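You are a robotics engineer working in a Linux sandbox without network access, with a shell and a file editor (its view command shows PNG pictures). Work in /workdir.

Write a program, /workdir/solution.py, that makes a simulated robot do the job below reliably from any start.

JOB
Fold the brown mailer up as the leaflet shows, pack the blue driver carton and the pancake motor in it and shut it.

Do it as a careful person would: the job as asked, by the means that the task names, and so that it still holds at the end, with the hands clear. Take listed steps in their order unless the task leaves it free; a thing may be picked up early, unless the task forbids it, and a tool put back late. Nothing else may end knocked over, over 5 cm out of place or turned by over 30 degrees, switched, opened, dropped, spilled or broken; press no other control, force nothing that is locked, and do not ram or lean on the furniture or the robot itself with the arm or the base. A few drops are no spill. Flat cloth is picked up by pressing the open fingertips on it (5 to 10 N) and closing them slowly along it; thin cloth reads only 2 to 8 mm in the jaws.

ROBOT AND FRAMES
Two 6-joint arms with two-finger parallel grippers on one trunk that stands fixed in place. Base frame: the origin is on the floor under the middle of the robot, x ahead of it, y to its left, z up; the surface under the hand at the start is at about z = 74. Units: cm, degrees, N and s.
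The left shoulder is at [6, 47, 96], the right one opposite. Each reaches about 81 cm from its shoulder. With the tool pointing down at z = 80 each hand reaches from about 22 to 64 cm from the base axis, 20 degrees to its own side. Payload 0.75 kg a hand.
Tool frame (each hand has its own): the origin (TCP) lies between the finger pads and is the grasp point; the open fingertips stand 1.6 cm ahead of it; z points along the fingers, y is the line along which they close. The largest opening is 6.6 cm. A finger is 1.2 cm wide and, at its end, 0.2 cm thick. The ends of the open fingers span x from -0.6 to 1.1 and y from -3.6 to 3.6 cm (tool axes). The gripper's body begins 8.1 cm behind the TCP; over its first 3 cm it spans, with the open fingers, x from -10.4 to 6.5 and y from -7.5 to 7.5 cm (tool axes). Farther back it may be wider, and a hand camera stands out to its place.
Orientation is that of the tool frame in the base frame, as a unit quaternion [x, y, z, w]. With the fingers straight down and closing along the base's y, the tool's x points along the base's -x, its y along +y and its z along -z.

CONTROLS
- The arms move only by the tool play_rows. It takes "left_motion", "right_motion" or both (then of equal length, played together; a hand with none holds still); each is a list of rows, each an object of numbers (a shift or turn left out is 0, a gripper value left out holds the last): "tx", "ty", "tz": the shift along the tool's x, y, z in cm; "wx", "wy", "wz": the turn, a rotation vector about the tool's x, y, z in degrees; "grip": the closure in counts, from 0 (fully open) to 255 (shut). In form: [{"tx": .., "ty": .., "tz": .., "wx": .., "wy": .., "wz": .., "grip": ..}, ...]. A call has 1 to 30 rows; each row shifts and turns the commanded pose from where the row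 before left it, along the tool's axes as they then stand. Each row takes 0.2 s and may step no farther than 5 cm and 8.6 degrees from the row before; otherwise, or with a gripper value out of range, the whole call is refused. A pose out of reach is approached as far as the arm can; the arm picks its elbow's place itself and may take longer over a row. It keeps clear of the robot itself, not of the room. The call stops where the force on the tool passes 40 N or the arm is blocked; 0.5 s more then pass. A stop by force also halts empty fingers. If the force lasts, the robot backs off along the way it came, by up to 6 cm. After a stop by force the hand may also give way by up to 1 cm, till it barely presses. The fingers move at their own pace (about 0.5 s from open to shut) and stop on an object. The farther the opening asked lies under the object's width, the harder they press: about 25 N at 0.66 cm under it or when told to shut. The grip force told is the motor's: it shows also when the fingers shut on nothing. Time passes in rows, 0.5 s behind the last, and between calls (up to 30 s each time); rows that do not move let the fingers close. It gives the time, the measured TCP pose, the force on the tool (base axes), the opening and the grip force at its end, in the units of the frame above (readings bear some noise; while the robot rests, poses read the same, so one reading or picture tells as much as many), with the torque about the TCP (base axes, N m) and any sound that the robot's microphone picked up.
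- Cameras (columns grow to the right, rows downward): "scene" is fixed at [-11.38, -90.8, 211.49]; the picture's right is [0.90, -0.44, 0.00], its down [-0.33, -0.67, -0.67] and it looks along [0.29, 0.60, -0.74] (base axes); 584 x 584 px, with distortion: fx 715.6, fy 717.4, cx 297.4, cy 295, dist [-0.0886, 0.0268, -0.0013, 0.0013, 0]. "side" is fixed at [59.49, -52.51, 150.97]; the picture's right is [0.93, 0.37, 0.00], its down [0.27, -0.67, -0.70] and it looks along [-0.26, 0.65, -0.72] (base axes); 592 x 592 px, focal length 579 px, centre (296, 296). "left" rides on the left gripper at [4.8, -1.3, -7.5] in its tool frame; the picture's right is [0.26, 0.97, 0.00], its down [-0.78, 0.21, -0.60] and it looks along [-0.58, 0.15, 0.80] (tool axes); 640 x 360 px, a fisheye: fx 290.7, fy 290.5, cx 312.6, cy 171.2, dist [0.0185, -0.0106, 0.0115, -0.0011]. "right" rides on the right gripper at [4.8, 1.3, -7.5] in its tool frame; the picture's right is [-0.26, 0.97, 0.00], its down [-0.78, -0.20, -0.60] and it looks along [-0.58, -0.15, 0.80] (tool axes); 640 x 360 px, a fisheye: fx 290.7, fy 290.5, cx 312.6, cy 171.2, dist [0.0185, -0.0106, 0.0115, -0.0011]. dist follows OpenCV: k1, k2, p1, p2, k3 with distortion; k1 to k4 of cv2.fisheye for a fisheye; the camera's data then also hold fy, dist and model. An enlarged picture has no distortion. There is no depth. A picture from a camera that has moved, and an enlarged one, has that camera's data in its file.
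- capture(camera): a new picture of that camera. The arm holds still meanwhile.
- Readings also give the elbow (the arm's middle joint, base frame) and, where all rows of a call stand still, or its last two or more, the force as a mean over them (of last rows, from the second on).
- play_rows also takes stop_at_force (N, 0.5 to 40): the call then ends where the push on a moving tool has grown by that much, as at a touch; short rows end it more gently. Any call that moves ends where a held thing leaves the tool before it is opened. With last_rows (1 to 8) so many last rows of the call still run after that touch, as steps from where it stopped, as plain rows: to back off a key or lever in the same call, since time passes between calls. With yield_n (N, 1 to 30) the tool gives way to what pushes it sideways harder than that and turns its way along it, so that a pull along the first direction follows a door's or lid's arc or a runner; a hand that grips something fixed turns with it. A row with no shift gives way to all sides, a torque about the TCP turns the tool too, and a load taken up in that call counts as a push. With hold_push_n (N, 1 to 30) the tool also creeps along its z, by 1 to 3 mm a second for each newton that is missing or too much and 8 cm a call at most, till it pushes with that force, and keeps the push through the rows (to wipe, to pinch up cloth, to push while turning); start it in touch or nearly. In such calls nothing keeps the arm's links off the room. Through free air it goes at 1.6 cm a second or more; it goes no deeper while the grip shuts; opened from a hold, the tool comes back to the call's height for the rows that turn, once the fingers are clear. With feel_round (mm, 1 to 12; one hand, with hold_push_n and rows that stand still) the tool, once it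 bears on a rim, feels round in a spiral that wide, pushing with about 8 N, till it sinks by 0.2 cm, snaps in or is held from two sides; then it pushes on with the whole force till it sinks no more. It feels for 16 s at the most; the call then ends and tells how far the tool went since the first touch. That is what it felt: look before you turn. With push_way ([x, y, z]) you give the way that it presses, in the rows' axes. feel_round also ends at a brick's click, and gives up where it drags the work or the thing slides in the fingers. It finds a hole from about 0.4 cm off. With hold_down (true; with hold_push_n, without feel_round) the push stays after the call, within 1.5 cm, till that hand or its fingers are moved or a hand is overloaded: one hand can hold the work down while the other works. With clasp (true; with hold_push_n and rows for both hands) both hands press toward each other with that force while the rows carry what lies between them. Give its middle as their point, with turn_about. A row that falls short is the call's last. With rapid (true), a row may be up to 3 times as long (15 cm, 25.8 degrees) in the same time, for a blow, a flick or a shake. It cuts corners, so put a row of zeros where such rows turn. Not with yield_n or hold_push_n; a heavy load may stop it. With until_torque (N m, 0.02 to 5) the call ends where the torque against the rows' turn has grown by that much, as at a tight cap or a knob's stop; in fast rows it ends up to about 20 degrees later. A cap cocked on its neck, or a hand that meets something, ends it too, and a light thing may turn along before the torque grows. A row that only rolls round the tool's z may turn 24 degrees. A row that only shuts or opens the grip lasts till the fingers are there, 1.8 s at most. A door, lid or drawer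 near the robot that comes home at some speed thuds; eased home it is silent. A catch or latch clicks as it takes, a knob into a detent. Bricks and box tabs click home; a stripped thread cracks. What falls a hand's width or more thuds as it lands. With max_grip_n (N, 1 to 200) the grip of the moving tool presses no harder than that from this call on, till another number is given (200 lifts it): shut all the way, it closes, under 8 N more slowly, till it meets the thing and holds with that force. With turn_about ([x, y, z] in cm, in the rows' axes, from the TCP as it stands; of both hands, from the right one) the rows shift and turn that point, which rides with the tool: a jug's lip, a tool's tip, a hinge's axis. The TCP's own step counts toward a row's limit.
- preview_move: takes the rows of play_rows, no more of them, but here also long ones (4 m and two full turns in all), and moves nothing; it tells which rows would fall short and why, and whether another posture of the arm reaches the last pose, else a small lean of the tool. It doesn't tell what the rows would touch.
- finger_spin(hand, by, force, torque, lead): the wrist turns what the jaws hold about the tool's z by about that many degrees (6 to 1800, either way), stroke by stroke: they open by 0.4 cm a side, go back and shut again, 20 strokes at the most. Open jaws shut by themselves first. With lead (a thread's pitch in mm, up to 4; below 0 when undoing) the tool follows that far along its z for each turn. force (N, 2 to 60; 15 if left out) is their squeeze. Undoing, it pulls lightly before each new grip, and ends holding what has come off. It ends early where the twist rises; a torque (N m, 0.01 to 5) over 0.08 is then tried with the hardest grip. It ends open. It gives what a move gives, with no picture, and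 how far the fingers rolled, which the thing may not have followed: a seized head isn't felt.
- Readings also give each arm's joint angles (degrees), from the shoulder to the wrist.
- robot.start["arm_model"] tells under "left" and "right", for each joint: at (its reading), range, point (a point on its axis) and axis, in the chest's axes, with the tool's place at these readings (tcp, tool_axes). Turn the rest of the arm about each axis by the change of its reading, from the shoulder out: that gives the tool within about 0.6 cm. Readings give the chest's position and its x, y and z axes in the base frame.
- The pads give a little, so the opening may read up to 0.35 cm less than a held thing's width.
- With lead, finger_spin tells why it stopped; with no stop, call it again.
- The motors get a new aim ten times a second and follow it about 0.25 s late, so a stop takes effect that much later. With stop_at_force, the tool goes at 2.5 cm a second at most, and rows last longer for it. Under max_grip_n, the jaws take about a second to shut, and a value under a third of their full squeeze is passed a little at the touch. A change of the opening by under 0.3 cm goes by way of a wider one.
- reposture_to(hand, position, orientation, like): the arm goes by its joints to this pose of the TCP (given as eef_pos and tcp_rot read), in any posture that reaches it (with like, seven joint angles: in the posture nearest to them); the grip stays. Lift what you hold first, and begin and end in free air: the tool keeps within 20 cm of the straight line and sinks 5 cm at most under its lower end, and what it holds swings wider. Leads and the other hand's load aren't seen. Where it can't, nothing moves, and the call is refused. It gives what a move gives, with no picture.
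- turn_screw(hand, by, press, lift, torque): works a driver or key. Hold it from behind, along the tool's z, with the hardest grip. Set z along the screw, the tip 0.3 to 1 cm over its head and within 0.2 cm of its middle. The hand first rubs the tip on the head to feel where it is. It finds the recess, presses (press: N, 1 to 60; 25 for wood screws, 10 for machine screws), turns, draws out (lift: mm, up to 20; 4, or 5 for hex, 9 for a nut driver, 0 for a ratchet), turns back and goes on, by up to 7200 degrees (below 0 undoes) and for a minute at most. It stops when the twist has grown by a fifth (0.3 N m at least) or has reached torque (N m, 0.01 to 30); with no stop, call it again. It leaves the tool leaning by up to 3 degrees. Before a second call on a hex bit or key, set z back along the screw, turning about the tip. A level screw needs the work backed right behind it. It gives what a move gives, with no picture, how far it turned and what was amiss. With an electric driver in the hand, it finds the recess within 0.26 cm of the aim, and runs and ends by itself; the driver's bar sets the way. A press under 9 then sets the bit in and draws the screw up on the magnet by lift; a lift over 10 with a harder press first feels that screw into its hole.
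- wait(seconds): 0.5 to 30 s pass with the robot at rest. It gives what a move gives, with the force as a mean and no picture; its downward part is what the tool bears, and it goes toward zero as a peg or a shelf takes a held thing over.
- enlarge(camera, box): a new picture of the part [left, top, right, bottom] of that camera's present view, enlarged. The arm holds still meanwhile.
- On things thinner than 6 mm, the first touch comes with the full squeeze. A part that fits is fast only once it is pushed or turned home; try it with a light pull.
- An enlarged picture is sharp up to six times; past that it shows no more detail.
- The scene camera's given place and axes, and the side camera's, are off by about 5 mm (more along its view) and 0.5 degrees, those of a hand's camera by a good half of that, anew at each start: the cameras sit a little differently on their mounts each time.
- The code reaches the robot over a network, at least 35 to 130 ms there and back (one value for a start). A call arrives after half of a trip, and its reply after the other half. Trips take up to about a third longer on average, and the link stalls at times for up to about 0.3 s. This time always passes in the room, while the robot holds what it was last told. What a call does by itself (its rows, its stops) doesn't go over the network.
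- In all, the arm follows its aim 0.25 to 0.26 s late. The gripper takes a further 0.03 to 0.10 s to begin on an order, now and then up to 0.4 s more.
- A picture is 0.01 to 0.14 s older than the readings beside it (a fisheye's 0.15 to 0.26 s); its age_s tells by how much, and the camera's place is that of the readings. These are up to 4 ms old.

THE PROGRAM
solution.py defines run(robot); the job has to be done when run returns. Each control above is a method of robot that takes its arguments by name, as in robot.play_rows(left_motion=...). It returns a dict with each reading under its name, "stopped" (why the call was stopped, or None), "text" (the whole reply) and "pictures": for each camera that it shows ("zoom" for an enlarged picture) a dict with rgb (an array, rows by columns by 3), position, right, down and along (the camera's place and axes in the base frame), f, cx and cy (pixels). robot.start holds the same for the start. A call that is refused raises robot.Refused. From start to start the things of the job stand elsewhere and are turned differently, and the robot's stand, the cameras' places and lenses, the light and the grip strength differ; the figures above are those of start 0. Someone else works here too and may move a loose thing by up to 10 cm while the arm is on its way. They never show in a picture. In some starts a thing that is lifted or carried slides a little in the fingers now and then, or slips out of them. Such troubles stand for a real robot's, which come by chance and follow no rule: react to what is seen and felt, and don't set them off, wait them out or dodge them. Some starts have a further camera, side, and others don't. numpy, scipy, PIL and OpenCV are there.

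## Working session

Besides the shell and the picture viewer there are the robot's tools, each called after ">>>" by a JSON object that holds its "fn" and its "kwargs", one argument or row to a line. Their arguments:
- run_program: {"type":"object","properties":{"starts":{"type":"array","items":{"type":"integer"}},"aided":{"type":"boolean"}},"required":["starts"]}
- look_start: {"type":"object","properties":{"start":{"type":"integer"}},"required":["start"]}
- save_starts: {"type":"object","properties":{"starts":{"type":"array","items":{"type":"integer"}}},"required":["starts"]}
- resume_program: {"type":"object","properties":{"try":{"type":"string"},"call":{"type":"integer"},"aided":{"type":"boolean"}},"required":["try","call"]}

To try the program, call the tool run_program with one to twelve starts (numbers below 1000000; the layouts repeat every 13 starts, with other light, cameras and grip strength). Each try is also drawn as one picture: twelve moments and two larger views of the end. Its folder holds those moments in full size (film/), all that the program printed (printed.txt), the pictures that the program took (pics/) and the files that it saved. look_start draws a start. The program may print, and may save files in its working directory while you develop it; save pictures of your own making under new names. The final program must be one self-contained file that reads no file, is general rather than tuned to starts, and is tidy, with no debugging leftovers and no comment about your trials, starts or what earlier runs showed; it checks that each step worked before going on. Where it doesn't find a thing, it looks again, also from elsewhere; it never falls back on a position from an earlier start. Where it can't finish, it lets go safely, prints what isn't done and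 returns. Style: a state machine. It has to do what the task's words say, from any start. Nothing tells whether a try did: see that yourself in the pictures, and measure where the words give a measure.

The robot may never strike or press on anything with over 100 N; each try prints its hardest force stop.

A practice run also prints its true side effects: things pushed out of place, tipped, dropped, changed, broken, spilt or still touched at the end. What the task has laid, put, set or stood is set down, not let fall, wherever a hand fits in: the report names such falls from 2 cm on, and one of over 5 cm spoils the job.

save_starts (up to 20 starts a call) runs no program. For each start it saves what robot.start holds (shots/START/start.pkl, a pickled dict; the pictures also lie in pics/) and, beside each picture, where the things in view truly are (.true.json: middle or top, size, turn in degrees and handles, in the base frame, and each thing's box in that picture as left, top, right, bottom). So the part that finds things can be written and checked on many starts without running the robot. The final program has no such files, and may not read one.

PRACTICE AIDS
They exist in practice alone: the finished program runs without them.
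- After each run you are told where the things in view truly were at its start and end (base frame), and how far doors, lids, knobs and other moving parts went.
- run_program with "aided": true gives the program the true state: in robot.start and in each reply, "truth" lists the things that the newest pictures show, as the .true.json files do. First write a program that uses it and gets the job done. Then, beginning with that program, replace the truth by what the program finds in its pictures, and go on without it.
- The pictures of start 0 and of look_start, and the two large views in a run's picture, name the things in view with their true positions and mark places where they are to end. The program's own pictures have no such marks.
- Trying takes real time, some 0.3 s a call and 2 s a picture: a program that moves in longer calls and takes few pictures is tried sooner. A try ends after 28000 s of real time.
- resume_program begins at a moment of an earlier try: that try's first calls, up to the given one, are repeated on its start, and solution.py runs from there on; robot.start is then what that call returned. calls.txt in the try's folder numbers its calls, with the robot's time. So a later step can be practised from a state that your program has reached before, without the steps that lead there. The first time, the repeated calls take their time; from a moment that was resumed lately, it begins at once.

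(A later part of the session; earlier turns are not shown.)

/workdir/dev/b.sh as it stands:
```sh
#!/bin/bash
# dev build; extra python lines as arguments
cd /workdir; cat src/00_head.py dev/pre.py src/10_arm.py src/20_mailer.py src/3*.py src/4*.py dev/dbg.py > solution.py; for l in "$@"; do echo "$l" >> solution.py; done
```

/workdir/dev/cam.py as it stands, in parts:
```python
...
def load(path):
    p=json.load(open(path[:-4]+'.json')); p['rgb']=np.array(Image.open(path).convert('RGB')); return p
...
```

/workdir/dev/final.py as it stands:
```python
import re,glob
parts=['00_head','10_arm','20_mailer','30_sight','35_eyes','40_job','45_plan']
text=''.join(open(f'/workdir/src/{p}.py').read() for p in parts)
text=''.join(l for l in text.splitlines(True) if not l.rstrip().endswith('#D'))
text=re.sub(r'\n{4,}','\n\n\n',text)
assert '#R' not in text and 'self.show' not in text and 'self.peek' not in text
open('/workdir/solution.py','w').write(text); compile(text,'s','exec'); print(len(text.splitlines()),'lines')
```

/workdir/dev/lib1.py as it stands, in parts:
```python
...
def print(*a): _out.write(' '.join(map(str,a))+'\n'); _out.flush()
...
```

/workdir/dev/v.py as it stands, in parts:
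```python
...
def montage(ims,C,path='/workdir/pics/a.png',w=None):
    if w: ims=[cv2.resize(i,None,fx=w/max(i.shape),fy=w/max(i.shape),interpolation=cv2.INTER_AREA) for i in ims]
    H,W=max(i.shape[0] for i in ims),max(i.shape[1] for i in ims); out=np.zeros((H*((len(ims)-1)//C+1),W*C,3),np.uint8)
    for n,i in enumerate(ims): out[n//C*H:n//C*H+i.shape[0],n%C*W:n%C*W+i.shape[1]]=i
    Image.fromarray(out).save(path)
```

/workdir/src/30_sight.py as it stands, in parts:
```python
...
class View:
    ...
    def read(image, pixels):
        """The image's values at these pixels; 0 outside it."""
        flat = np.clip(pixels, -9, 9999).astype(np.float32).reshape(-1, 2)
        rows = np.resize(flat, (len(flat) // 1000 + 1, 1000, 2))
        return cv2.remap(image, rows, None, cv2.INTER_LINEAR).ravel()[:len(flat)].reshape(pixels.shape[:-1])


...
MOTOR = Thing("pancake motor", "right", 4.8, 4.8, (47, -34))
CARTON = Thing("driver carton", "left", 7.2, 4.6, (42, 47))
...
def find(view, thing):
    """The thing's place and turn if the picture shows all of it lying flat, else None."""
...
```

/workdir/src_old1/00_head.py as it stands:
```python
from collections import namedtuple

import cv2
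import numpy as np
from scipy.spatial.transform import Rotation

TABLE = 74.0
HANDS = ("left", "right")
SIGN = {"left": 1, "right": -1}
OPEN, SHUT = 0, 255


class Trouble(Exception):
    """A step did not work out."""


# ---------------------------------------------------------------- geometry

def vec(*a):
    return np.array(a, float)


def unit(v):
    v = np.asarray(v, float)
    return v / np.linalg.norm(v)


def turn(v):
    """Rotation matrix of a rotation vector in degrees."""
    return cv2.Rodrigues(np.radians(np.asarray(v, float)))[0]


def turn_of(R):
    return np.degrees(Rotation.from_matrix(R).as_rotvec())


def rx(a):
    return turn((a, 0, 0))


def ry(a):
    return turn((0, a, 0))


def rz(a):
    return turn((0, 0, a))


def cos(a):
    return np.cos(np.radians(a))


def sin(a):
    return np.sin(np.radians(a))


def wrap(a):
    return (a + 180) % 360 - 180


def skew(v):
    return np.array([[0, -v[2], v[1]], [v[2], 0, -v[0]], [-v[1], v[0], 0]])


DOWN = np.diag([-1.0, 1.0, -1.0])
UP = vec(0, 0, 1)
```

```bash
cd /workdir && cat src/00_head.py src/10_arm.py src/20_mailer.py; cat dev/lk.py; ls runs/101_start26 | head -80
```

```text
import re
from collections import Counter, namedtuple

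import cv2
import numpy as np
from scipy.spatial.transform import Rotation

TABLE = 74.0
HANDS = ("left", "right")
SIGN = {"left": 1, "right": -1}
OPEN, SHUT = 0, 255


class Trouble(Exception):
    """A step did not work out."""


class GiveUp(Exception):
    """A step has been tried too often."""


# ---------------------------------------------------------------- geometry

def vec(*a):
    return np.array(a, float)


def unit(v):
    v = np.asarray(v, float)
    return v / np.linalg.norm(v)


def turn(v):
    """Rotation matrix of a rotation vector in degrees."""
    return cv2.Rodrigues(np.radians(np.asarray(v, float)))[0]


def turn_of(R):
    return np.degrees(Rotation.from_matrix(R).as_rotvec())


def rx(a):
    return turn((a, 0, 0))


def ry(a):
    return turn((0, a, 0))


def rz(a):
    return turn((0, 0, a))


def cos(a):
    return np.cos(np.radians(a))


def sin(a):
    return np.sin(np.radians(a))


def wrap(a):
    return (a + 180) % 360 - 180


def skew(v):
    return np.array([[0, -v[2], v[1]], [v[2], 0, -v[0]], [-v[1], v[0], 0]])


DOWN = np.diag([-1.0, 1.0, -1.0])
UP = vec(0, 0, 1)


# ---------------------------------------------------------------- the arms

UPPER_ARM, FOREARM, HAND, KINK = 30.594, 30.0, 20.0, 11.31
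FINGER_END = 1.6
SOFTNESS = vec(0.7, 0.2, 0.22, 1.2, 0.5, 3.0)  # degrees for each N m
LIMITS = np.array([[-175, -104, 2, -175, -105, -175], [175, 70, 178, 175, 126, 175]], float)


def shoulder(hand):
    return vec(6, 47 * SIGN[hand], 96)


def links(hand, q):
    """TCP pose, joint axes and points on these axes for joint angles q."""
    m = -SIGN[hand]
    waist = rz(m * q[0])
    fore = waist @ ry(q[1] + q[2])
    rolled = fore @ rz(m * q[3])
    R = rolled @ ry(q[4]) @ rz(m * q[5])
    top = shoulder(hand)
    elbow = top + UPPER_ARM * waist @ vec(sin(q[1] + KINK), 0, cos(q[1] + KINK))
    wrist = elbow + FOREARM * fore[:, 2]
    axes = np.array([m * UP, waist[:, 1], waist[:, 1], m * fore[:, 2], rolled[:, 1], m * R[:, 2]])
    return wrist + HAND * R[:, 2], R, axes, np.array([top, top, elbow, wrist, wrist, wrist])


def forward(hand, q):
    return links(hand, q)[:2]


def inverse(hand, p, R, near=None):
    m = -SIGN[hand]
    w = p - HAND * R[:, 2] - shoulder(hand)
    heading = np.degrees(np.arctan2(w[1], w[0]))
    bend = np.arccos(np.clip((w @ w - UPPER_ARM ** 2 - FOREARM ** 2) / (2 * UPPER_ARM * FOREARM), -1, 1))
    lean = np.arctan2(np.hypot(w[0], w[1]), w[2]) - np.arctan2(FOREARM * np.sin(bend), UPPER_ARM + FOREARM * np.cos(bend))
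    lean, bend = np.degrees(lean) - KINK, np.degrees(bend) + KINK
    M = (rz(heading) @ ry(lean + bend)).T @ R
    a, b, c = np.degrees([np.arctan2(M[1, 2], M[0, 2]), np.arccos(np.clip(M[2, 2], -1, 1)), np.arctan2(M[2, 1], -M[2, 0])])
    if near is None:
        return vec(m * heading, lean, bend, m * a, b, m * c)
    both = [vec(m * heading, lean, bend, m * (a + k), s * b, m * (c + k)) for k, s in ((0, 1), (180, -1))]
    for q in both:
        q[[3, 5]] = near[[3, 5]] + wrap(q[[3, 5]] - near[[3, 5]])
    return min(both, key=lambda q: np.abs(q - near).sum())


def jacobian(hand, q):
    """TCP shift (cm) and turn (degrees) per degree of each joint."""
    p, _, axes, points = links(hand, q)
    return np.vstack([np.radians(np.cross(axes, p - points)).T, axes.T])


def weight(hand, q):
    """Rough torque of gravity on each joint, in N m."""
    _, R, axes, pts = links(hand, q)
    masses = ((0.8, 0.25 * pts[0] + 0.75 * pts[2], 2), (0.9, (pts[2] + pts[3]) / 2, 3), (1.0, pts[3] + 8 * R[:, 2], 5))
    torque = np.zeros(6)
    for kg, at, n in masses:
        torque[:n] -= 0.0981 * kg * np.cross(axes[:n], at - pts[:n])[:, 2]
    return torque


def true_pose(hand, q, cal):
    """Where the tool really is for joint readings q. cal: joint offsets, camera mount, flex, base."""
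    p, R = forward(hand, q + joint_error(hand, q, cal))
    Q = turn(cal[18:21])
    return shoulder(hand) + Q @ (p - shoulder(hand)) + cal[15:18], Q @ R


def joint_error(hand, q, cal):
    return cal[:6] + weight(hand, q) * vec(0, cal[12], cal[13], cal[14], cal[14], 0)


Way = namedtuple("Way", "p R grip push", defaults=(None, np.zeros(3)))


class Arm:
    """One arm: its calibration, and a learnt model of how its soft joints trail their command."""

    def __init__(self, hand, reading):
        self.hand = hand
        self.cal = np.zeros(21)
        self.read(reading)
        self.lag = vec(0.1, 0.17, 0.23, 0.21, 0.27, 0.1, 0.08, 0.055, 0.14, 0.065, 0.45)
        self.cov = np.diag(np.r_[np.zeros(6), np.full(6, 0.06), 0.015, 0.02, 0.02, 0.03, 0.2] ** 2)
        self.restart(0.5)

    def read(self, reading):
        self.tcp = vec(*reading[self.hand + "_eef_pos"]), Rotation.from_quat(reading[self.hand + "_tcp_rot"]).as_matrix()
        self.q = inverse(self.hand, *self.tcp, vec(*reading[self.hand + "_joint angles"])[[0, 1, 3, 4, 5, 6]])
        self.gap = reading[self.hand + "_finger_gap"]
        self.force = vec(*reading[self.hand + "_wrist_force"])

    @property
    def pose(self):
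        return true_pose(self.hand, self.q, self.cal)

    @property
    def goal(self):
        return Way(*true_pose(self.hand, self.q_goal, self.cal), None, self.push)

    def restart(self, doubt):
        """Guess the commanded pose of the arm at rest, to within doubt."""
        self.way, self.run = np.zeros(6), np.zeros(6)
        self.command, self.q_goal, self.push = forward(self.hand, self.q - self.trail(self.q) @ self.lag), self.q, np.zeros(3)
        self.cov[:6] = 0
        self.cov[:, :6] = 0
        self.cov[:6, :6] = np.eye(6) * doubt ** 2

    def joints(self, p, R, near=None):
        """The joint readings at which the tool really has this pose."""
        Q, top = turn(self.cal[18:21]), shoulder(self.hand)
        q = inverse(self.hand, top + Q.T @ (p - self.cal[15:18] - top), Q.T @ R, near)
        return q - joint_error(self.hand, q, self.cal)

    def trail(self, q):
        """Joint lag as a linear function of self.lag: friction, its growth with load, and sag."""
        g = weight(self.hand, q)
        M = np.zeros((6, 11))
        M[:, :6] = -np.diag(self.way)
        M[1, 6], M[2, 7] = -self.way[1] * abs(g[1]), -self.way[2] * abs(g[2])
        M[1, 8], M[2, 9], M[3, 10], M[4, 10] = g[1:5]
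        return M

    def row(self, q, push):
        """The row that brings the joints to q in spite of their lag, pushing with this force at the fingertips."""
        step = q - self.q_goal
        self.way = np.clip(self.way + step / 0.08, -1, 1)
        self.run = np.where(step * self.run < 0, 0, self.run) + step
        self.q_goal, self.push = q, push
        p, R, axes, points = links(self.hand, q)
        wind_up = SOFTNESS * (np.cross(axes, p + FINGER_END * R[:, 2] - points) @ push) / 100
        (p0, R0), (p1, R1) = self.command, forward(self.hand, q - self.trail(q) @ self.lag + wind_up)
        shift, spin = R0.T @ (p1 - p0), turn_of(R0.T @ R1)
        shift, spin = shift / max(1, np.linalg.norm(shift) / 4.95), spin / max(1, np.linalg.norm(spin) / 8.5)
        self.command = p0 + R0 @ shift, R0 @ turn(spin)
        carry = np.eye(17)
        carry[:3, 3:6] = -np.radians(skew(R0 @ shift))
        self.cov = carry @ self.cov @ carry.T
        return dict(zip(("tx", "ty", "tz", "wx", "wy", "wz"), map(float, np.r_[shift, spin])))

    def learn(self, far_out):
        """Kalman update of the commanded pose and the lag from a reading taken in the air.

        Near the work, a reading that is far off is put down to a touch and left aside.
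        """
        q = inverse(self.hand, *self.command, self.q)
        M, J = self.trail(q), jacobian(self.hand, self.q)
        p, R = forward(self.hand, q + M @ self.lag)
        miss = np.r_[self.tcp[0] - p, turn_of(self.tcp[1] @ R.T)]
        if np.linalg.norm(miss[:3]) > 0.8:
            if not far_out and np.trace(self.cov[:3, :3]) < 0.3:
                return
            self.cov[:6, :6] += np.eye(6) * (miss @ miss)
        H = np.hstack([np.eye(6), J @ M])
        spread = np.where(np.abs(self.run) > 0.3, 0.14, 0.4)
        noise = J @ np.diag(spread ** 2) @ J.T + np.diag(vec(0.02, 0.02, 0.02, 0.08, 0.08, 0.08) ** 2)
        self.cov[:6, :6] += np.eye(6) * 0.02 ** 2
        K = self.cov @ H.T @ np.linalg.inv(H @ self.cov @ H.T + noise)
        x = K @ miss
        self.cov = (np.eye(17) - K @ H) @ self.cov
        self.command = self.command[0] + x[:3], turn(x[3:6]) @ self.command[1]
        self.lag = self.lag + x[6:]

    def leg(self, q, push, end, swing):
        """The joints along the way from q to end, as a function of the share gone, and that way's size."""
        p, R = true_pose(self.hand, q, self.cal)
        shift, spin = end.p - p, turn_of(R.T @ end.R)
        if swing:
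            step = self.joints(end.p, end.R) - q

            def along(s, near=None):
                now = q + s * step
                for _ in range(4):
                    now[:3] += np.linalg.solve(jacobian(self.hand, now)[:3, :3], p + s * shift - true_pose(self.hand, now, self.cal)[0])
                return now, push + s * (end.push - push)

            turns = [forward(self.hand, along(s)[0])[1] for s in np.linspace(0, 1, 6)]
            rate = 5 * max(np.linalg.norm(turn_of(a.T @ b)) for a, b in zip(turns, turns[1:]))
            return along, (np.linalg.norm(shift), max(rate, np.abs(step).max() / 1.5))
        size = max(np.linalg.norm(shift), np.linalg.norm(end.push - push) / 10), np.linalg.norm(spin)
        return lambda s, near: (self.joints(p + s * shift, R @ turn(s * spin), near), push + s * (end.push - push)), size


class Rig:
    """Both arms, moved through waypoints given as true poses."""

    def __init__(self, robot):
        self.robot = robot
        self.arms = {hand: Arm(hand, robot.start) for hand in HANDS}
        self.heard = ""
        self.load = None

    def call(self, name, **arguments):
        reply = getattr(self.robot, name)(**arguments)
        if "left_eef_pos" in reply:
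            for arm in self.arms.values():
                arm.read(reply)
        self.heard += " ".join(line for line in reply["text"].split("\n") if "click" in line)
        return reply

    def move(self, paths, speed=3.0, free=False, swing=False, rest=0, **options):
        """Play waypoint lists, in step for both hands.

        speed is in cm a row. free: it ends in the air, so the lag can be learnt. swing: the wrist turns by its joints.
        """
        paths = {hand: path if isinstance(path, list) else [path] for hand, path in paths.items()}
        tracks = {hand: [(self.arms[hand].q_goal, self.arms[hand].push, None)] for hand in paths}
        count = max(map(len, paths.values()))
        for i in range(count):
            ends = {hand: path[min(i, len(path) - 1)] for hand, path in paths.items()}
            legs = {hand: self.arms[hand].leg(*tracks[hand][-1][:2], end, swing) for hand, end in ends.items()}
            length = max(max(cm / speed, degrees / min(7, 2 + 3 * speed)) for _, (cm, degrees) in legs.values())
            shares = list(np.linspace(0, 1, max(1, int(np.ceil(length))) + 1)[1:])
            if free and i == count - 1 and speed > 1 and length > 0.5:
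                shares[-1:] = [1 - k / len(shares) for k in (0.35, 0.12, 0)]
            for hand, (along, _) in legs.items():
                for s in shares:
                    tracks[hand].append(along(s, tracks[hand][-1][0]) + (ends[hand].grip,))
        self.play({hand: track[1:] + track[-1:] * rest for hand, track in tracks.items()}, options)
        for hand in paths:
            if "hold_push_n" in options:
                self.arms[hand].cov[:3, :3] += np.eye(3)
        for attempt in range(3 * free):
            for hand in paths:
                self.arms[hand].learn(swing)
            astray = [hand for hand in paths if np.linalg.norm(self.arms[hand].pose[0] - self.arms[hand].goal.p) > 0.5]
            if not astray or attempt == 2:
                break
            print("astray", astray, [self.arms[hand].pose[0] - self.arms[hand].goal.p for hand in astray])  #D
            self.play({hand: tracks[hand][-1:] * 2 for hand in astray}, options)

    def play(self, tracks, options):
        """Send the steps of a move. A row that falls short ends a call, and so does card that slides in the fingers; then the rest is sent again."""
        while any(tracks.values()):
            motion, commands = {hand + "_motion": [] for hand in tracks}, {hand: [] for hand in tracks}
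            for hand, track in tracks.items():
                for q, push, grip in track[:30]:
                    motion[hand + "_motion"].append(dict(self.arms[hand].row(q, push), **({} if grip is None else {"grip": int(grip)})))
                    commands[hand].append(self.arms[hand].command)
            reply = self.call("play_rows", **motion, **options)
            stop, short = reply["stopped"] or "", dict(re.findall(r"(left|right) hand out of reach.*?row (\d+)", reply["text"]))
            done = min(map(int, [30, *short.values(), *re.findall(r"row (\d+)", stop)]))
            for hand in tracks:
                self.arms[hand].command = commands[hand][:done][-1]
            for hand in HANDS if stop else short:
                self.arms[hand].restart(1.0)
            if "left the tool" in stop and self.load:
                thing, self.load = self.load, None
                raise Trouble(f"the {thing.name} has slipped out")
            if stop and "left the tool" not in stop:
                raise Trouble(stop.split(";")[0])
            tracks = {hand: track[done:] for hand, track in tracks.items()}


# ---------------------------------------------------------------- the mailer
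# Its own axes: u runs from the front wall to the lid, v to the left, z up from the table.

CARD = 0.3
Panel = namedtuple("Panel", "parent pivot axis outline")


def cut_blank():
    panels = {}

    def add(name, parent, pivot, axis, outline):
        panels[name] = Panel(parent, vec(*pivot, 0), vec(*axis, 0), np.array(outline, float))

    def both_halves(half):
        return half + [(u, -v) for u, v in half[::-1] if v]

    add("floor", None, (5.9, 0), (0, 1), both_halves([(-5.9, 9.83), (5.9, 9.83)]))
    add("front", "floor", (-5.9, 0), (0, 1), both_halves([(-5.9, 9.48), (-12.19, 9.48), (-12.19, 1.05), (-11.45, 0.74), (-11.14, 0)]))
    add("back", "floor", (5.9, 0), (0, -1), both_halves([(5.9, 9.48), (12.23, 9.48)]))
    add("lid", "back", (12.23, 0), (0, -1), both_halves([(12.23, 8.72), (23.65, 8.72)]))
    add("tuck", "lid", (23.65, 0), (0, -1), both_halves([(23.65, 8.27), (27.4, 8.27), (28.4, 8.0), (29.1, 7.3), (29.38, 6.3)]))
    ear = [(6.23, 9.48), (12.03, 9.48), (11.82, 12.55), (10.4, 15.08), (6.65, 15.08), (6.23, 14.62)]
    inner = [(5.68, 16.82), (5.35, 23.0), (4.28, 23.0), (4.1, 23.33), (2.2, 23.33), (2.03, 23.0)]
    wing = [(12.48, 8.72), (23.07, 8.72), (21.15, 14.15), (17.35, 14.15), (15.4, 12.9), (13.8, 11.5), (12.8, 10.05)]
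    for side, m in SIGN.items():
        for name, parent, v, outline in (
                ("front ear", "front", 9.48, [(-u, v) for u, v in ear]),
                ("back ear", "back", 9.48, ear),
                ("outer", "floor", 9.83, [(-6.05, 9.83), (6.05, 9.83), (6.05, 16.14), (-6.05, 16.14)]),
                ("top", side + " outer", 16.14, [(-5.68, 16.14), (5.68, 16.14), (5.68, 16.82), (-5.68, 16.82)]),
                ("inner", side + " top", 16.82, inner + [(-u, v) for u, v in inner[::-1]]),
                ("wing", "lid", 8.72, wing)):
            add(side + " " + name, parent, (0, m * v), (m, 0), [(u, m * w) for u, w in outline])
    return panels


PANELS = cut_blank()
HINGES = list(PANELS)


class Mailer:
    """The mailer's place on the table and the angles of its creases (0 is flat). The floor's angle is how far it has rocked back."""

    def __init__(self, x, y, yaw, angles=None):
        self.place = vec(x, y, yaw)
        self.angles = {**dict.fromkeys(HINGES, 0.0), **(angles or {})}

    def copy(self, **angles):
        return Mailer(*self.place, {**self.angles, **angles})

    @property
    def axes(self):
        return rz(self.place[2])

    def point(self, u, v, z):
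        return vec(*self.place[:2], TABLE) + self.axes @ vec(u, v, z)

    def frames(self):
        """For each panel the turn and shift that take it from the flat blank to where it is."""
        frames = {}
        for name, panel in PANELS.items():
            R, t = frames[panel.parent] if panel.parent else (self.axes, self.point(0, 0, CARD / 2))
            Q = turn(panel.axis * self.angles[name])
            frames[name] = R @ Q, t + R @ (panel.pivot - Q @ panel.pivot)
        return frames

    def spot(self, name, u, v, z=0, **angles):
        """Where, in the mailer's axes, the point u, v, z of a flat panel has got to, or would with other angles."""
        R, t = Mailer(0, 0, 0, {**self.angles, **{key.replace("_", " "): a for key, a in angles.items()}}).frames()[name]
        return R @ vec(u, v, z) + t - TABLE * UP
exec(open('/workdir/dev/v.py').read())
def load(f):
    d=pickle.load(open(f if f.startswith('/') else '/workdir/runs/'+f+'.pkl','rb')); vs=[]
    for shot,eye,axes in d['views']:
        v=View({**shot,'rgb':cv2.imdecode(shot['rgb'],1)}); v.eye,v.axes=eye,axes; vs.append(v)
    d['views']=vs; return d
def maps(v): return (np.dstack([v.card,v.table,v.table])*255).astype(np.uint8)
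def mk(t): return Mailer(*t[0],t[1])
def truebox(d): return Mailer(*d['true'][0],{**d['est'][1],**d['true'][1]})
calls.txt
film.png
look01.pkl
look02.pkl
look03.pkl
look04.pkl
look05.pkl
look06.pkl
look07.pkl
look08.pkl
look09.pkl
look10.pkl
look11.pkl
look12.pkl
look13.pkl
look14.pkl
look15.pkl
look16.pkl
look17.pkl
look18.pkl
look19.pkl
look20.pkl
look21.pkl
look22.pkl
look23.pkl
look24.pkl
look29.pkl
look30.pkl
look31.pkl
look32.pkl
look33.pkl
look34.pkl
look35.pkl
look36.pkl
out.txt
points.pkl
printed.txt
solution.py
thing25.pkl
thing26.pkl
thing27.pkl
thing28.pkl
```

```bash
cd /workdir && python3 dev/final.py; grep -n -E "hover|packing|gap|astray|isn't" runs/101_start26/out.txt | tail -50; grep -n -E "capture|enlarge" runs/101_start26/calls.txt | tail -60 | cut -c1-160; cat dev/v.py; cat dev/dbg.py
```

```text
1733 lines
6:hover pancake motor [ 42.16 -20.67   0.  ] [ 42.38 -20.81   0.  ]
7:gap 4.68
8:gap 4.68
10:hover driver carton [30.66 41.99 -8.97] [30.9  42.09 -9.46]
11:gap 4.46
12:gap 4.46
16:astray ['right'] [array([-0.06,  0.26, -0.59])]
42:astray ['right'] [array([-0.3 ,  0.23, -0.68])]
46:astray ['left', 'right'] [array([ 0.09, -0.03, -0.81]), array([-0.18,  0.2 , -0.65])]
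103:--- packing the pancake motor 1
104:hover pancake motor [ 47.09 -34.01   0.  ] [ 47.25 -34.06   0.  ]
105:gap 0.03
106:pack: the pancake motor isn't held well
111:--- packing the pancake motor 2
112:astray ['right'] [array([-0.43,  0.01, -1.29])]
113:astray ['right'] [array([-0.52, -0.24, -0.2 ])]
114:hover pancake motor [41.06  8.5   0.  ] None
134:astray ['right'] [array([-0.12, -0.4 ,  0.92])]
135:astray ['right'] [array([-0.41, -0.18,  1.22])]
136:hover pancake motor [40.75  8.5   0.  ] None
141:astray ['right'] [array([-0.03, -0.17,  0.8 ])]
142:hover pancake motor [ 38.25 -38.31   0.  ] [ 38.38 -38.31   0.  ]
143:gap 4.72
144:gap 4.72
145:gap 4.72
148:--- packing the driver carton 1
149:hover driver carton [41.88 47.    0.  ] [42.   47.06  0.  ]
150:gap 4.47
151:gap 4.47
152:gap 4.47
254:254 653.4 s enlarge
255:255 653.5 s capture
256:256 653.6 s capture
262:262 676.7 s enlarge
263:263 676.8 s capture
272:272 705.0 s capture
274:274 709.8 s enlarge
275:275 709.9 s capture
282:282 737.0 s enlarge
283:283 737.1 s capture
284:284 737.2 s capture
290:290 759.2 s enlarge
291:291 759.3 s capture
307:307 815.3 s enlarge
308:308 815.4 s capture
309:309 815.5 s capture
311:311 828.8 s capture
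317:317 845.6 s enlarge
318:318 845.7 s capture
319:319 845.8 s capture
322:322 850.1 s capture
326:326 855.1 s capture
328:328 857.1 s enlarge
330:330 861.3 s capture
332:332 863.2 s capture
336:336 872.0 s capture
337:337 872.1 s enlarge
359:359 902.2 s capture
361:361 904.2 s capture
364:364 908.9 s capture
365:365 909.1 s enlarge
375:375 943.1 s capture
377:377 945.7 s capture
389:389 974.0 s capture
392:392 980.2 s capture
404:404 1009.7 s capture
407:407 1013.9 s enlarge
408:408 1014.0 s capture
409:409 1014.1 s capture
415:415 1035.0 s enlarge
416:416 1035.2 s capture
417:417 1035.2 s capture
424:424 1062.0 s enlarge
425:425 1062.0 s capture
426:426 1062.1 s capture
435:435 1100.6 s enlarge
436:436 1100.7 s capture
437:437 1100.8 s capture
444:444 1130.5 s enlarge
445:445 1130.7 s capture
446:446 1130.7 s capture
457:457 1164.3 s enlarge
458:458 1164.4 s capture
459:459 1164.5 s capture
471:471 1207.1 s enlarge
472:472 1207.2 s capture
473:473 1207.2 s capture
479:479 1224.8 s enlarge
480:480 1224.9 s capture
481:481 1225.0 s capture
import pickle,json,time,glob,sys
for f in ('00_head','10_arm','20_mailer','30_sight','35_eyes'): exec(compile(open(f'/workdir/src/{f}.py').read(),f,'exec'))
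from PIL import Image
np.set_printoptions(precision=2,suppress=True,linewidth=200)
def overlay(view,box,S=1,reach=.45,im=None):
    im=cv2.resize(view.shot['rgb'],None,fx=S,fy=S,interpolation=cv2.INTER_CUBIC) if im is None else im
    e=Shape(box).edges(view.eye); o,c,k,_=match(view,e,reach)
    a,b=view.project(e.point-.3*e.along),view.project(e.point+.3*e.along)
    for i in range(len(a)):
        col=(255,0,0) if c[i]<.25 and k[i]>.5 else (255,0,255) if c[i]<.25 else (0,255,0) if e.free[i] else (0,200,255)
        if max(abs(a[i]).max(),abs(b[i]).max())<3000: cv2.line(im,*[tuple((((q+.5)*S-.5)*16).astype(int)) for q in (a[i],b[i])],col,1,cv2.LINE_AA,4)
    return im
def montage(ims,C,path='/workdir/pics/a.png',w=None):
    if w: ims=[cv2.resize(i,None,fx=w/max(i.shape),fy=w/max(i.shape),interpolation=cv2.INTER_AREA) for i in ims]
    H,W=max(i.shape[0] for i in ims),max(i.shape[1] for i in ims); out=np.zeros((H*((len(ims)-1)//C+1),W*C,3),np.uint8)
    for n,i in enumerate(ims): out[n//C*H:n//C*H+i.shape[0],n%C*W:n%C*W+i.shape[1]]=i
    Image.fromarray(out).save(path)

LONG={'front wall':'front','back wall':'back','lid':'lid','tuck flap':'tuck'}
for s_ in HANDS:
    for a_,b_ in (('front ear','front ear'),('back ear','back ear'),('outer wall','outer'),('wall top','top'),('inner wall','inner'),('lid wing','wing')): LONG[s_+' '+a_]=s_+' '+b_
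SHORT={n:(n[0].upper()+''.join(w[0] for w in n.split()[1:]) if n not in('lid','tuck','floor') else n) for n in HINGES}
PEEK=True; OVERRIDE=False; RESUME=None; UNTIL=None; STRICT=False
def pack_view(v): return ({**v.shot,'rgb':cv2.imencode('.png',v.shot['rgb'])[1]},v.eye,v.axes)
class Dev(Job):
    def __init__(s,robot):
        s.T={}; s.n=0; s.A={}; s.moving=set(); robot.job=s; s.gauge=None; s.t0=time.time(); s.points=[]; s.looks=0; s.seen={}
        Job.__init__(s,robot); s.note(robot.start)
        global RESUME
        if isinstance(RESUME,list): RESUME=min(RESUME,key=lambda R:sum(np.abs(s.arms[h].q-R['arms'][h]['q_goal']).sum() for h in HANDS))
    def note(s,r):
        s.fresh={t['name'].replace('brown mailer ',''):t for t in r.get('truth',[])}; s.T.update(s.fresh); s.t=r.get('time_s',getattr(s,'t',0))
        if r.get('pictures'): s.seen.update({LONG[n]:t['now'] for n,t in s.fresh.items() if 'now' in t}); s.A.update(s.seen)
    def call(s,name,**k):
        if name not in('capture','enlarge'): s.seen={}
        r=Job.call(s,name,**k); s.n+=1; s.note(r)
        if r['stopped']: print('STOP',s.n,r['stopped'][:150])
        for l in r['text'].split('\n'):
            if 'sound' in l or 'click' in l or 'thud' in l or 'short' in l or 'heard' in l: print('   NOTE',s.n,l[:200])
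        return r
    def move(s,*a,**k):
        s.swinging=k.get('swing',False); return Job.move(s,*a,**k)
    def show(s,tag,hs=HANDS):
        print(f'[{s.n} {s.t:.0f}s] {tag}',*[f'| {h[0]} e={s.arms[h].pose[0]-s.arms[h].goal[0]} F={s.arms[h].force.round().astype(int)}' for h in hs])
    def true_place(s):
        m=s.T['brown mailer']; p=vec(*m['centre'][:2],m['yaw']+90)
        if s.gauge is None: s.gauge=s.box.place.copy(),p
        e,t=s.gauge; return vec(*(e[:2]+(rz(e[2]-t[2])@vec(*(p-t)[:2],0))[:2]),p[2]+e[2]-t[2])
    def truth(s):
        if 'brown mailer' not in s.T: return ''
        return f"{s.true_place()} t{s.T['brown mailer']['tilt']} "+' '.join(f'{SHORT[n]}={a:.0f}' for n,a in s.seen.items() if abs(a)>1.5)
    def peek(s,tag):
        if PEEK and not MOCK: s.overview(s.box.point(2,0,7),17)
        s.show(tag+' '+s.truth())
    def learn_arms(s):
        Job.learn_arms(s)
        if 'brown mailer' in s.T: s.true_place()
    def sighting(s,hand):
        s.last=Job.sighting(s,hand); return s.last
    def dump_last(s,thing,place):
        print('inspect',thing.name,place); s.looks+=1; pickle.dump(dict(views=[pack_view(s.last.view)],thing=thing.name,box=(s.box.place,s.box.angles)),open(f'thing{s.looks:02d}.pkl','wb'))
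    def make_out(s,views):
        box,loose=s.box,s.loose; t0=time.time(); b=Job.make_out(s,views); s.looks+=1; aided='brown mailer' in s.T
        pickle.dump(dict(views=[pack_view(v) for v in views],prior=(box.place,box.angles),loose=loose,est=(b.place,b.angles),true=(s.true_place(),dict(s.seen)) if aided else None,what=s.what),open(f'look{s.looks:02d}.pkl','wb'))
        ag=agreement(views,b)[1:].sum(0); err={n:b.angles[n]-a for n,a in s.seen.items()}
        print(f'[{s.n} {s.t:.0f}s {time.time()-s.t0:.0f}r] LOOK{s.looks} {b.place} d{b.place-box.place} err{b.place-s.true_place() if aided else ""} fit {ag[0]:.0f}/{ag[1]:.0f}/{ag[2]:.0f}',
              ' '.join(f'{SHORT[n]}={b.angles[n]:.0f}'+(f'({err[n]:+.0f})' if abs(err.get(n,0))>1.5 else '') for n in HINGES if n in loose or abs(err.get(n,0))>2.5))
        if aided and OVERRIDE and (np.abs((b.place-s.true_place())/(.5,.5,2)).max()>1 or any(abs(e)>(4 if n=='back' else 10) for n,e in err.items())):
            print('OVERRIDE',s.truth()); b=Mailer(*s.true_place(),{**b.angles,**s.seen})
        return b
    def fits(s,views,box):
        ok=Job.fits(views,box)
        if not ok and OVERRIDE and s.gauge: print('would not fit',agreement(views,box).sum(0)); return True
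        return ok
    what=''
    def attempt(s,what,most=4,loose=()):
        s.what=what
        if STRICT and what.startswith('getting over'): raise GiveUp('strict')
        if UNTIL and what.startswith(UNTIL): raise GiveUp('until')
        Job.attempt(s,what,most,loose)
    def checkpoint(s,state):
        if MOCK: return
        s.points.append(dict(n=s.n+(RESUME['n'] if RESUME else 0),state=state.__name__,box=(s.box.place.tolist(),{k:float(v) for k,v in s.box.angles.items()}),holder=s.holder,tries=dict(s.tries),clicked=list(s.clicked),packed=[t.name for t in s.packed],places={t.name:p.tolist() for t,p in s.places.items()},
            fix=[a.tolist() for a in s.scene_fix],gauge=s.gauge and [a.tolist() for a in s.gauge],
            arms={h:{k:(getattr(a,k).tolist() if k!='command' else [c.tolist() for c in a.command]) for k in('cal','lag','cov','way','run','command','q_goal','push')} for h,a in s.arms.items()}))
        pickle.dump(s.points,open('points.pkl','wb'))
    def calibrate(s):
        if not RESUME: return Job.calibrate(s)
        R=RESUME; s.box=Mailer(*R['box'][0],R['box'][1]); s.holder=R['holder']; s.tries=Counter(R['tries']); s.clicked=set(R['clicked']); s.packed={t for t in(MOTOR,CARTON) if t.name in R.get('packed',[])}; s.places={t:np.array(R['places'][t.name]) for t in(MOTOR,CARTON) if t.name in R['places']}
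        s.scene_fix=tuple(map(np.array,R['fix'])); s.gauge=R['gauge'] and tuple(map(np.array,R['gauge']))
        for h,a in s.arms.items():
            for k,v in R['arms'][h].items(): setattr(a,k,np.array(v) if k!='command' else tuple(map(np.array,v)))
        s.scene=View(s.call('capture',camera='scene')['pictures']['scene'])
        if s.tries['placing the blank']: s.loose={'front':(0,100),'back':(0,100)}; s.look()
        return getattr(s,R['state'])
def run(robot):
    job=Dev(robot)
    try: job.work(); print('DONE',job.t,round(time.time()-job.t0),job.truth())
    except GiveUp as reason:
        print('GAVE UP',reason,job.t,round(time.time()-job.t0))
        if not STRICT and not UNTIL and not MOCK: job.give_up(reason)
```

```bash
cd /workdir && sed -n 100,146p runs/101_start26/out.txt | cut -c1-200; cat dev/res.py; python3 - <<'E'
import pickle
for p in pickle.load(open('/workdir/runs/101_start26/points.pkl','rb')):
    if p['n']>290: print(p['n'],p['state'],p['box'][0])
E
```

```text
[300 789s] seated | l e=[-0.21  0.04 -0.11] F=[-1  2 26] | r e=[0.35 0.06 0.15] F=[ -2 -10  17]
[304 805s] seated | l e=[-0.12  0.04 -0.22] F=[ 0  0 24] | r e=[-0.02 -0.01 -0.02] F=[ 5  2 -3]
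[309 815s 1375r] LOOK23 [37.51 -3.01  2.66] d[ 0.02 -0.09  1.69] err[0.19 0.02 0.48] fit 642/726/0 F=85 B=85 Lo=90 Lt=89(-3) Li=91(+4) Ri=89(+3)
--- packing the pancake motor 1
hover pancake motor [ 47.09 -34.01   0.  ] [ 47.25 -34.06   0.  ]
gap 0.03
pack: the pancake motor isn't held well
--- getting over mishaps 2
[319 846s 1410r] LOOK24 [37.5  -3.01  2.67] d[-0.01  0.    0.01] err[0.18 0.02 0.5 ] fit 640/724/0 Lt=89(-3) Li=91(+4)
inspect pancake motor None
inspect pancake motor None
--- packing the pancake motor 2
astray ['right'] [array([-0.43,  0.01, -1.29])]
astray ['right'] [array([-0.52, -0.24, -0.2 ])]
hover pancake motor [41.06  8.5   0.  ] None
   NOTE 338 right hand out of reach, approached as far as the arm can: row 25 (row 25: the arm can't take that pose from this posture; short by 1.1 cm and 2.0 degrees)
   NOTE 339 right hand out of reach, approached as far as the arm can: row 1 (row 1: the arm can't take that pose from this posture; short by 2.3 cm and 8.0 degrees)
   NOTE 340 right hand out of reach, approached as far as the arm can: row 1 (row 1: the arm can't take that pose from this posture; short by 4.8 cm and 8.0 degrees)
   NOTE 341 right hand out of reach, approached as far as the arm can: row 1 (row 1: the arm can't take that pose from this posture; short by 2.6 cm and 8.0 degrees)
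   NOTE 342 right hand out of reach, approached as far as the arm can: row 1 (row 1: the arm can't take that pose from this posture; short by 4.6 cm and 8.0 degrees)
   NOTE 343 right hand out of reach, approached as far as the arm can: row 1 (row 1: the arm can't take that pose from this posture; short by 2.6 cm and 8.0 degrees)
   NOTE 344 right hand out of reach, approached as far as the arm can: row 2 (row 2: the arm can't take that pose from this posture; short by 3.2 cm and 5.0 degrees)
   NOTE 345 right hand out of reach, approached as far as the arm can: row 1 (row 1: the arm can't take that pose from this posture; short by 4.4 cm and 8.0 degrees)
   NOTE 346 right hand out of reach, approached as far as the arm can: row 1 (row 1: the arm can't take that pose from this posture; short by 1.4 cm and 8.0 degrees)
   NOTE 347 right hand out of reach, approached as far as the arm can: row 1 (row 1: the arm can't take that pose from this posture; short by 0.7 cm and 8.0 degrees)
   NOTE 348 right hand out of reach, approached as far as the arm can: row 1 (row 1: the arm can't take that pose from this posture; short by 4.4 cm and 8.0 degrees)
   NOTE 349 right hand out of reach, approached as far as the arm can: row 6 (row 6: the arm can't take that pose from this posture; short by 1.2 cm and 7.0 degrees)
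   NOTE 350 right hand out of reach, approached as far as the arm can: row 1 (row 1: the arm can't take that pose from this posture; short by 1.5 cm and 8.0 degrees)
   NOTE 351 right hand out of reach, approached as far as the arm can: row 1 (row 1: the arm can't take that pose from this posture; short by 1.9 cm and 8.0 degrees)
   NOTE 352 right hand out of reach, approached as far as the arm can: row 1 (row 1: the arm can't take that pose from this posture; short by 2.2 cm and 8.0 degrees)
   NOTE 353 right hand out of reach, approached as far as the arm can: row 1 (row 1: the arm can't take that pose from this posture; short by 2.6 cm and 8.0 degrees)
   NOTE 354 right hand out of reach, approached as far as the arm can: row 1 (row 1: the arm can't take that pose from this posture; short by 3.1 cm and 8.0 degrees)
   NOTE 355 right hand out of reach, approached as far as the arm can: row 1 (row 1: the arm can't take that pose from this posture; short by 3.4 cm and 8.0 degrees)
   NOTE 356 right hand out of reach, approached as far as the arm can: row 1 (row 1: the arm can't take that pose from this posture; short by 3.7 cm and 8.0 degrees)
astray ['right'] [array([-0.12, -0.4 ,  0.92])]
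astray ['right'] [array([-0.41, -0.18,  1.22])]
hover pancake motor [40.75  8.5   0.  ] None
   NOTE 367 right hand out of reach, approached as far as the arm can: row 5 (row 5: the arm can't take that pose from this posture; short by 2.2 cm and 3.0 degrees)
   NOTE 368 right hand out of reach, approached as far as the arm can: row 1 (row 1: the arm can't take that pose from this posture; short by 3.2 cm and 6.0 degrees)
   NOTE 369 right hand out of reach, approached as far as the arm can: row 1 (row 1: the arm can't take that pose from this posture; short by 4.9 cm and 8.0 degrees)
   NOTE 370 right hand out of reach, approached as far as the arm can: row 18 (row 18: the arm can't take that pose from this posture; short by 0.4 cm and 2.0 degrees)
astray ['right'] [array([-0.03, -0.17,  0.8 ])]
hover pancake motor [ 38.25 -38.31   0.  ] [ 38.38 -38.31   0.  ]
gap 4.72
gap 4.72
gap 4.72
[384 964s] down 4.72 | r e=[-0.16  0.02 -0.08] F=[1 2 2]
import sys,pickle,glob
def pts(name): return pickle.load(open(glob.glob(f'/workdir/runs/{name}')[0]+'/points.pkl','rb'))
if len(sys.argv)<3: print([(p['n'],p['state']) for p in pts(sys.argv[1])]); sys.exit()
import numpy as np
L=[[p for p in pts(a) if p['n']==int(n)][-1] for a,n in zip(sys.argv[1::2],sys.argv[2::2])]
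print('RESUME='+repr(L).replace('np.float64','float'))
291 side_walls [37.48298364646632, -2.924287872755237, 0.9704579122958066]
309 side_walls [37.505302657812116, -3.014942637792965, 2.6610515682754285]
309 pack [37.505302657812116, -3.014942637792965, 2.6610515682754285]
319 pack [37.495830786723886, -3.014170260423793, 2.6749673729807135]
386 pack [37.495830786723886, -3.014170260423793, 2.6749673729807135]
390 pack [37.495830786723886, -3.014170260423793, 2.6749673729807135]
401 pack [37.495830786723886, -3.014170260423793, 2.6749673729807135]
405 pack [37.495830786723886, -3.014170260423793, 2.6749673729807135]
409 wings [37.492743317053986, -3.033948236456032, 2.6583606745916]
417 wings [36.17311089193351, -0.011222119712611405, 0.07217667828479146]
426 wings [37.379213012989595, -0.006436802081701342, 0.2129488024453901]
437 wings [37.534688511072495, 0.016704632633847024, 0.9609247451199037]
437 shut [37.534688511072495, 0.016704632633847024, 0.9609247451199037]
446 shut [33.65664959732711, 2.541822403971686, -0.0485990214947939]
459 shut [33.418224209054145, 2.705465403994691, 0.6257387717174577]
473 shut [32.59359572007433, 2.68535398723934, -0.7806700726681758]
481 shut [32.5774443317879, 2.732330523100792, -0.9089848551498261]
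```

```bash
cd /workdir && python3 - <<'E'
exec(open('dev/lk.py').read())
ims=[]
for f in ('101_start26/thing25','101_start26/thing26','101_start26/thing27','101_start26/thing28'):
    d=load(f); ims.append(d['views'][0].shot['rgb']); print(f,d['thing'],find(d['views'][0],MOTOR),find(d['views'][0],CARTON))
import glob
for f in sorted(glob.glob('runs/098_start0/thing*')+glob.glob('runs/099_start21/thing*')):
    d=load('/workdir/'+f); ims.append(d['views'][0].shot['rgb']); print(f,d['thing'],find(d['views'][0],MOTOR),find(d['views'][0],CARTON))
montage(ims,3,w=520)
E
```

```text
101_start26/thing25 pancake motor None None
101_start26/thing26 pancake motor None [41.81 47.12  0.  ]
101_start26/thing27 pancake motor [37.69 -6.12  0.  ] None
101_start26/thing28 driver carton [37.66 -6.26  0.  ] [37.26  0.19  2.73]
runs/098_start0/thing22.pkl pancake motor [36.22 -2.41  0.  ] None
runs/098_start0/thing24.pkl driver carton [36.  -2.5  0. ] None
runs/098_start0/thing25.pkl driver carton [35.94 -2.75  0.  ] None
runs/098_start0/thing26.pkl driver carton [36.01 -2.62  0.  ] [36.49  4.09  1.36]
runs/099_start21/thing24.pkl pancake motor None None
runs/099_start21/thing25.pkl pancake motor None [34.69 45.    0.  ]
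runs/099_start21/thing26.pkl pancake motor [36.48 -2.03  0.  ] None
runs/099_start21/thing27.pkl driver carton [36.44 -2.31  0.  ] [36.81  4.5   0.  ]
```

View /workdir/pics/a.png

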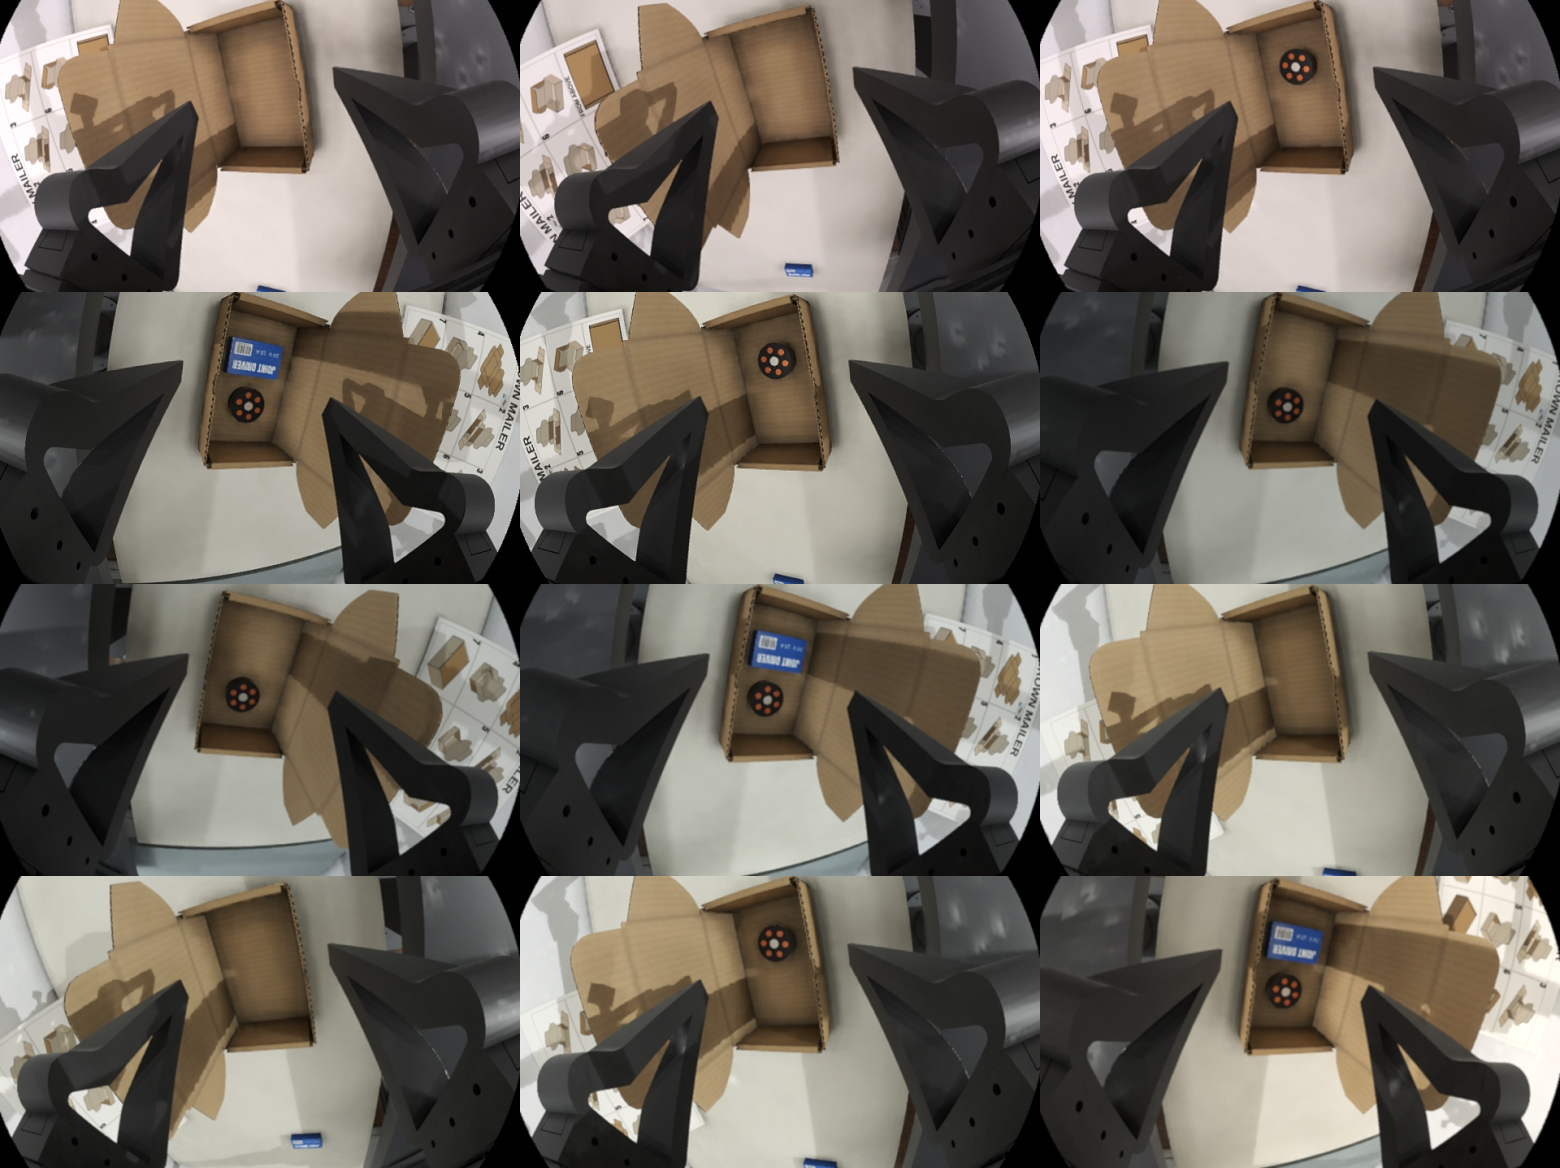

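```bash
cd /workdir && bash dev/b.sh PEEK=False "$(python3 dev/res.py 101_start26 319)" "
def _search(s,thing):
    k=0
    def dump(v,tag):
        s.looks+=1; print('search',s.looks,tag,find(v,MOTOR),find(v,CARTON)); pickle.dump(dict(views=[pack_view(v)],thing=thing.name,box=(s.box.place,s.box.angles)),open(f'thing{s.looks:02d}.pkl','wb'))
    for th in (MOTOR,CARTON):
        side=SIGN[th.hand]
        dump(s.overview(vec(38, 5 + 28 * side, TABLE), 32),'over')
        for at in ((38, 5 + 31 * side), (48, 5 + 36 * side), (32, 5 + 22 * side), (46, 5 + 10 * side), (32, 5 + 42 * side)):
            dump(s.downward(th.hand,at,44),at)
        s.travel({th.hand:s.lookout(th.hand)})
        dump(s.overview(vec(38, 5, TABLE), 60),'wide')
    raise GiveUp('until')
Dev.search=_search
UNTIL='xx'
"; python3 -c "compile(open('/workdir/solution.py').read(),'s','exec')"
```

```text
(no output)
```

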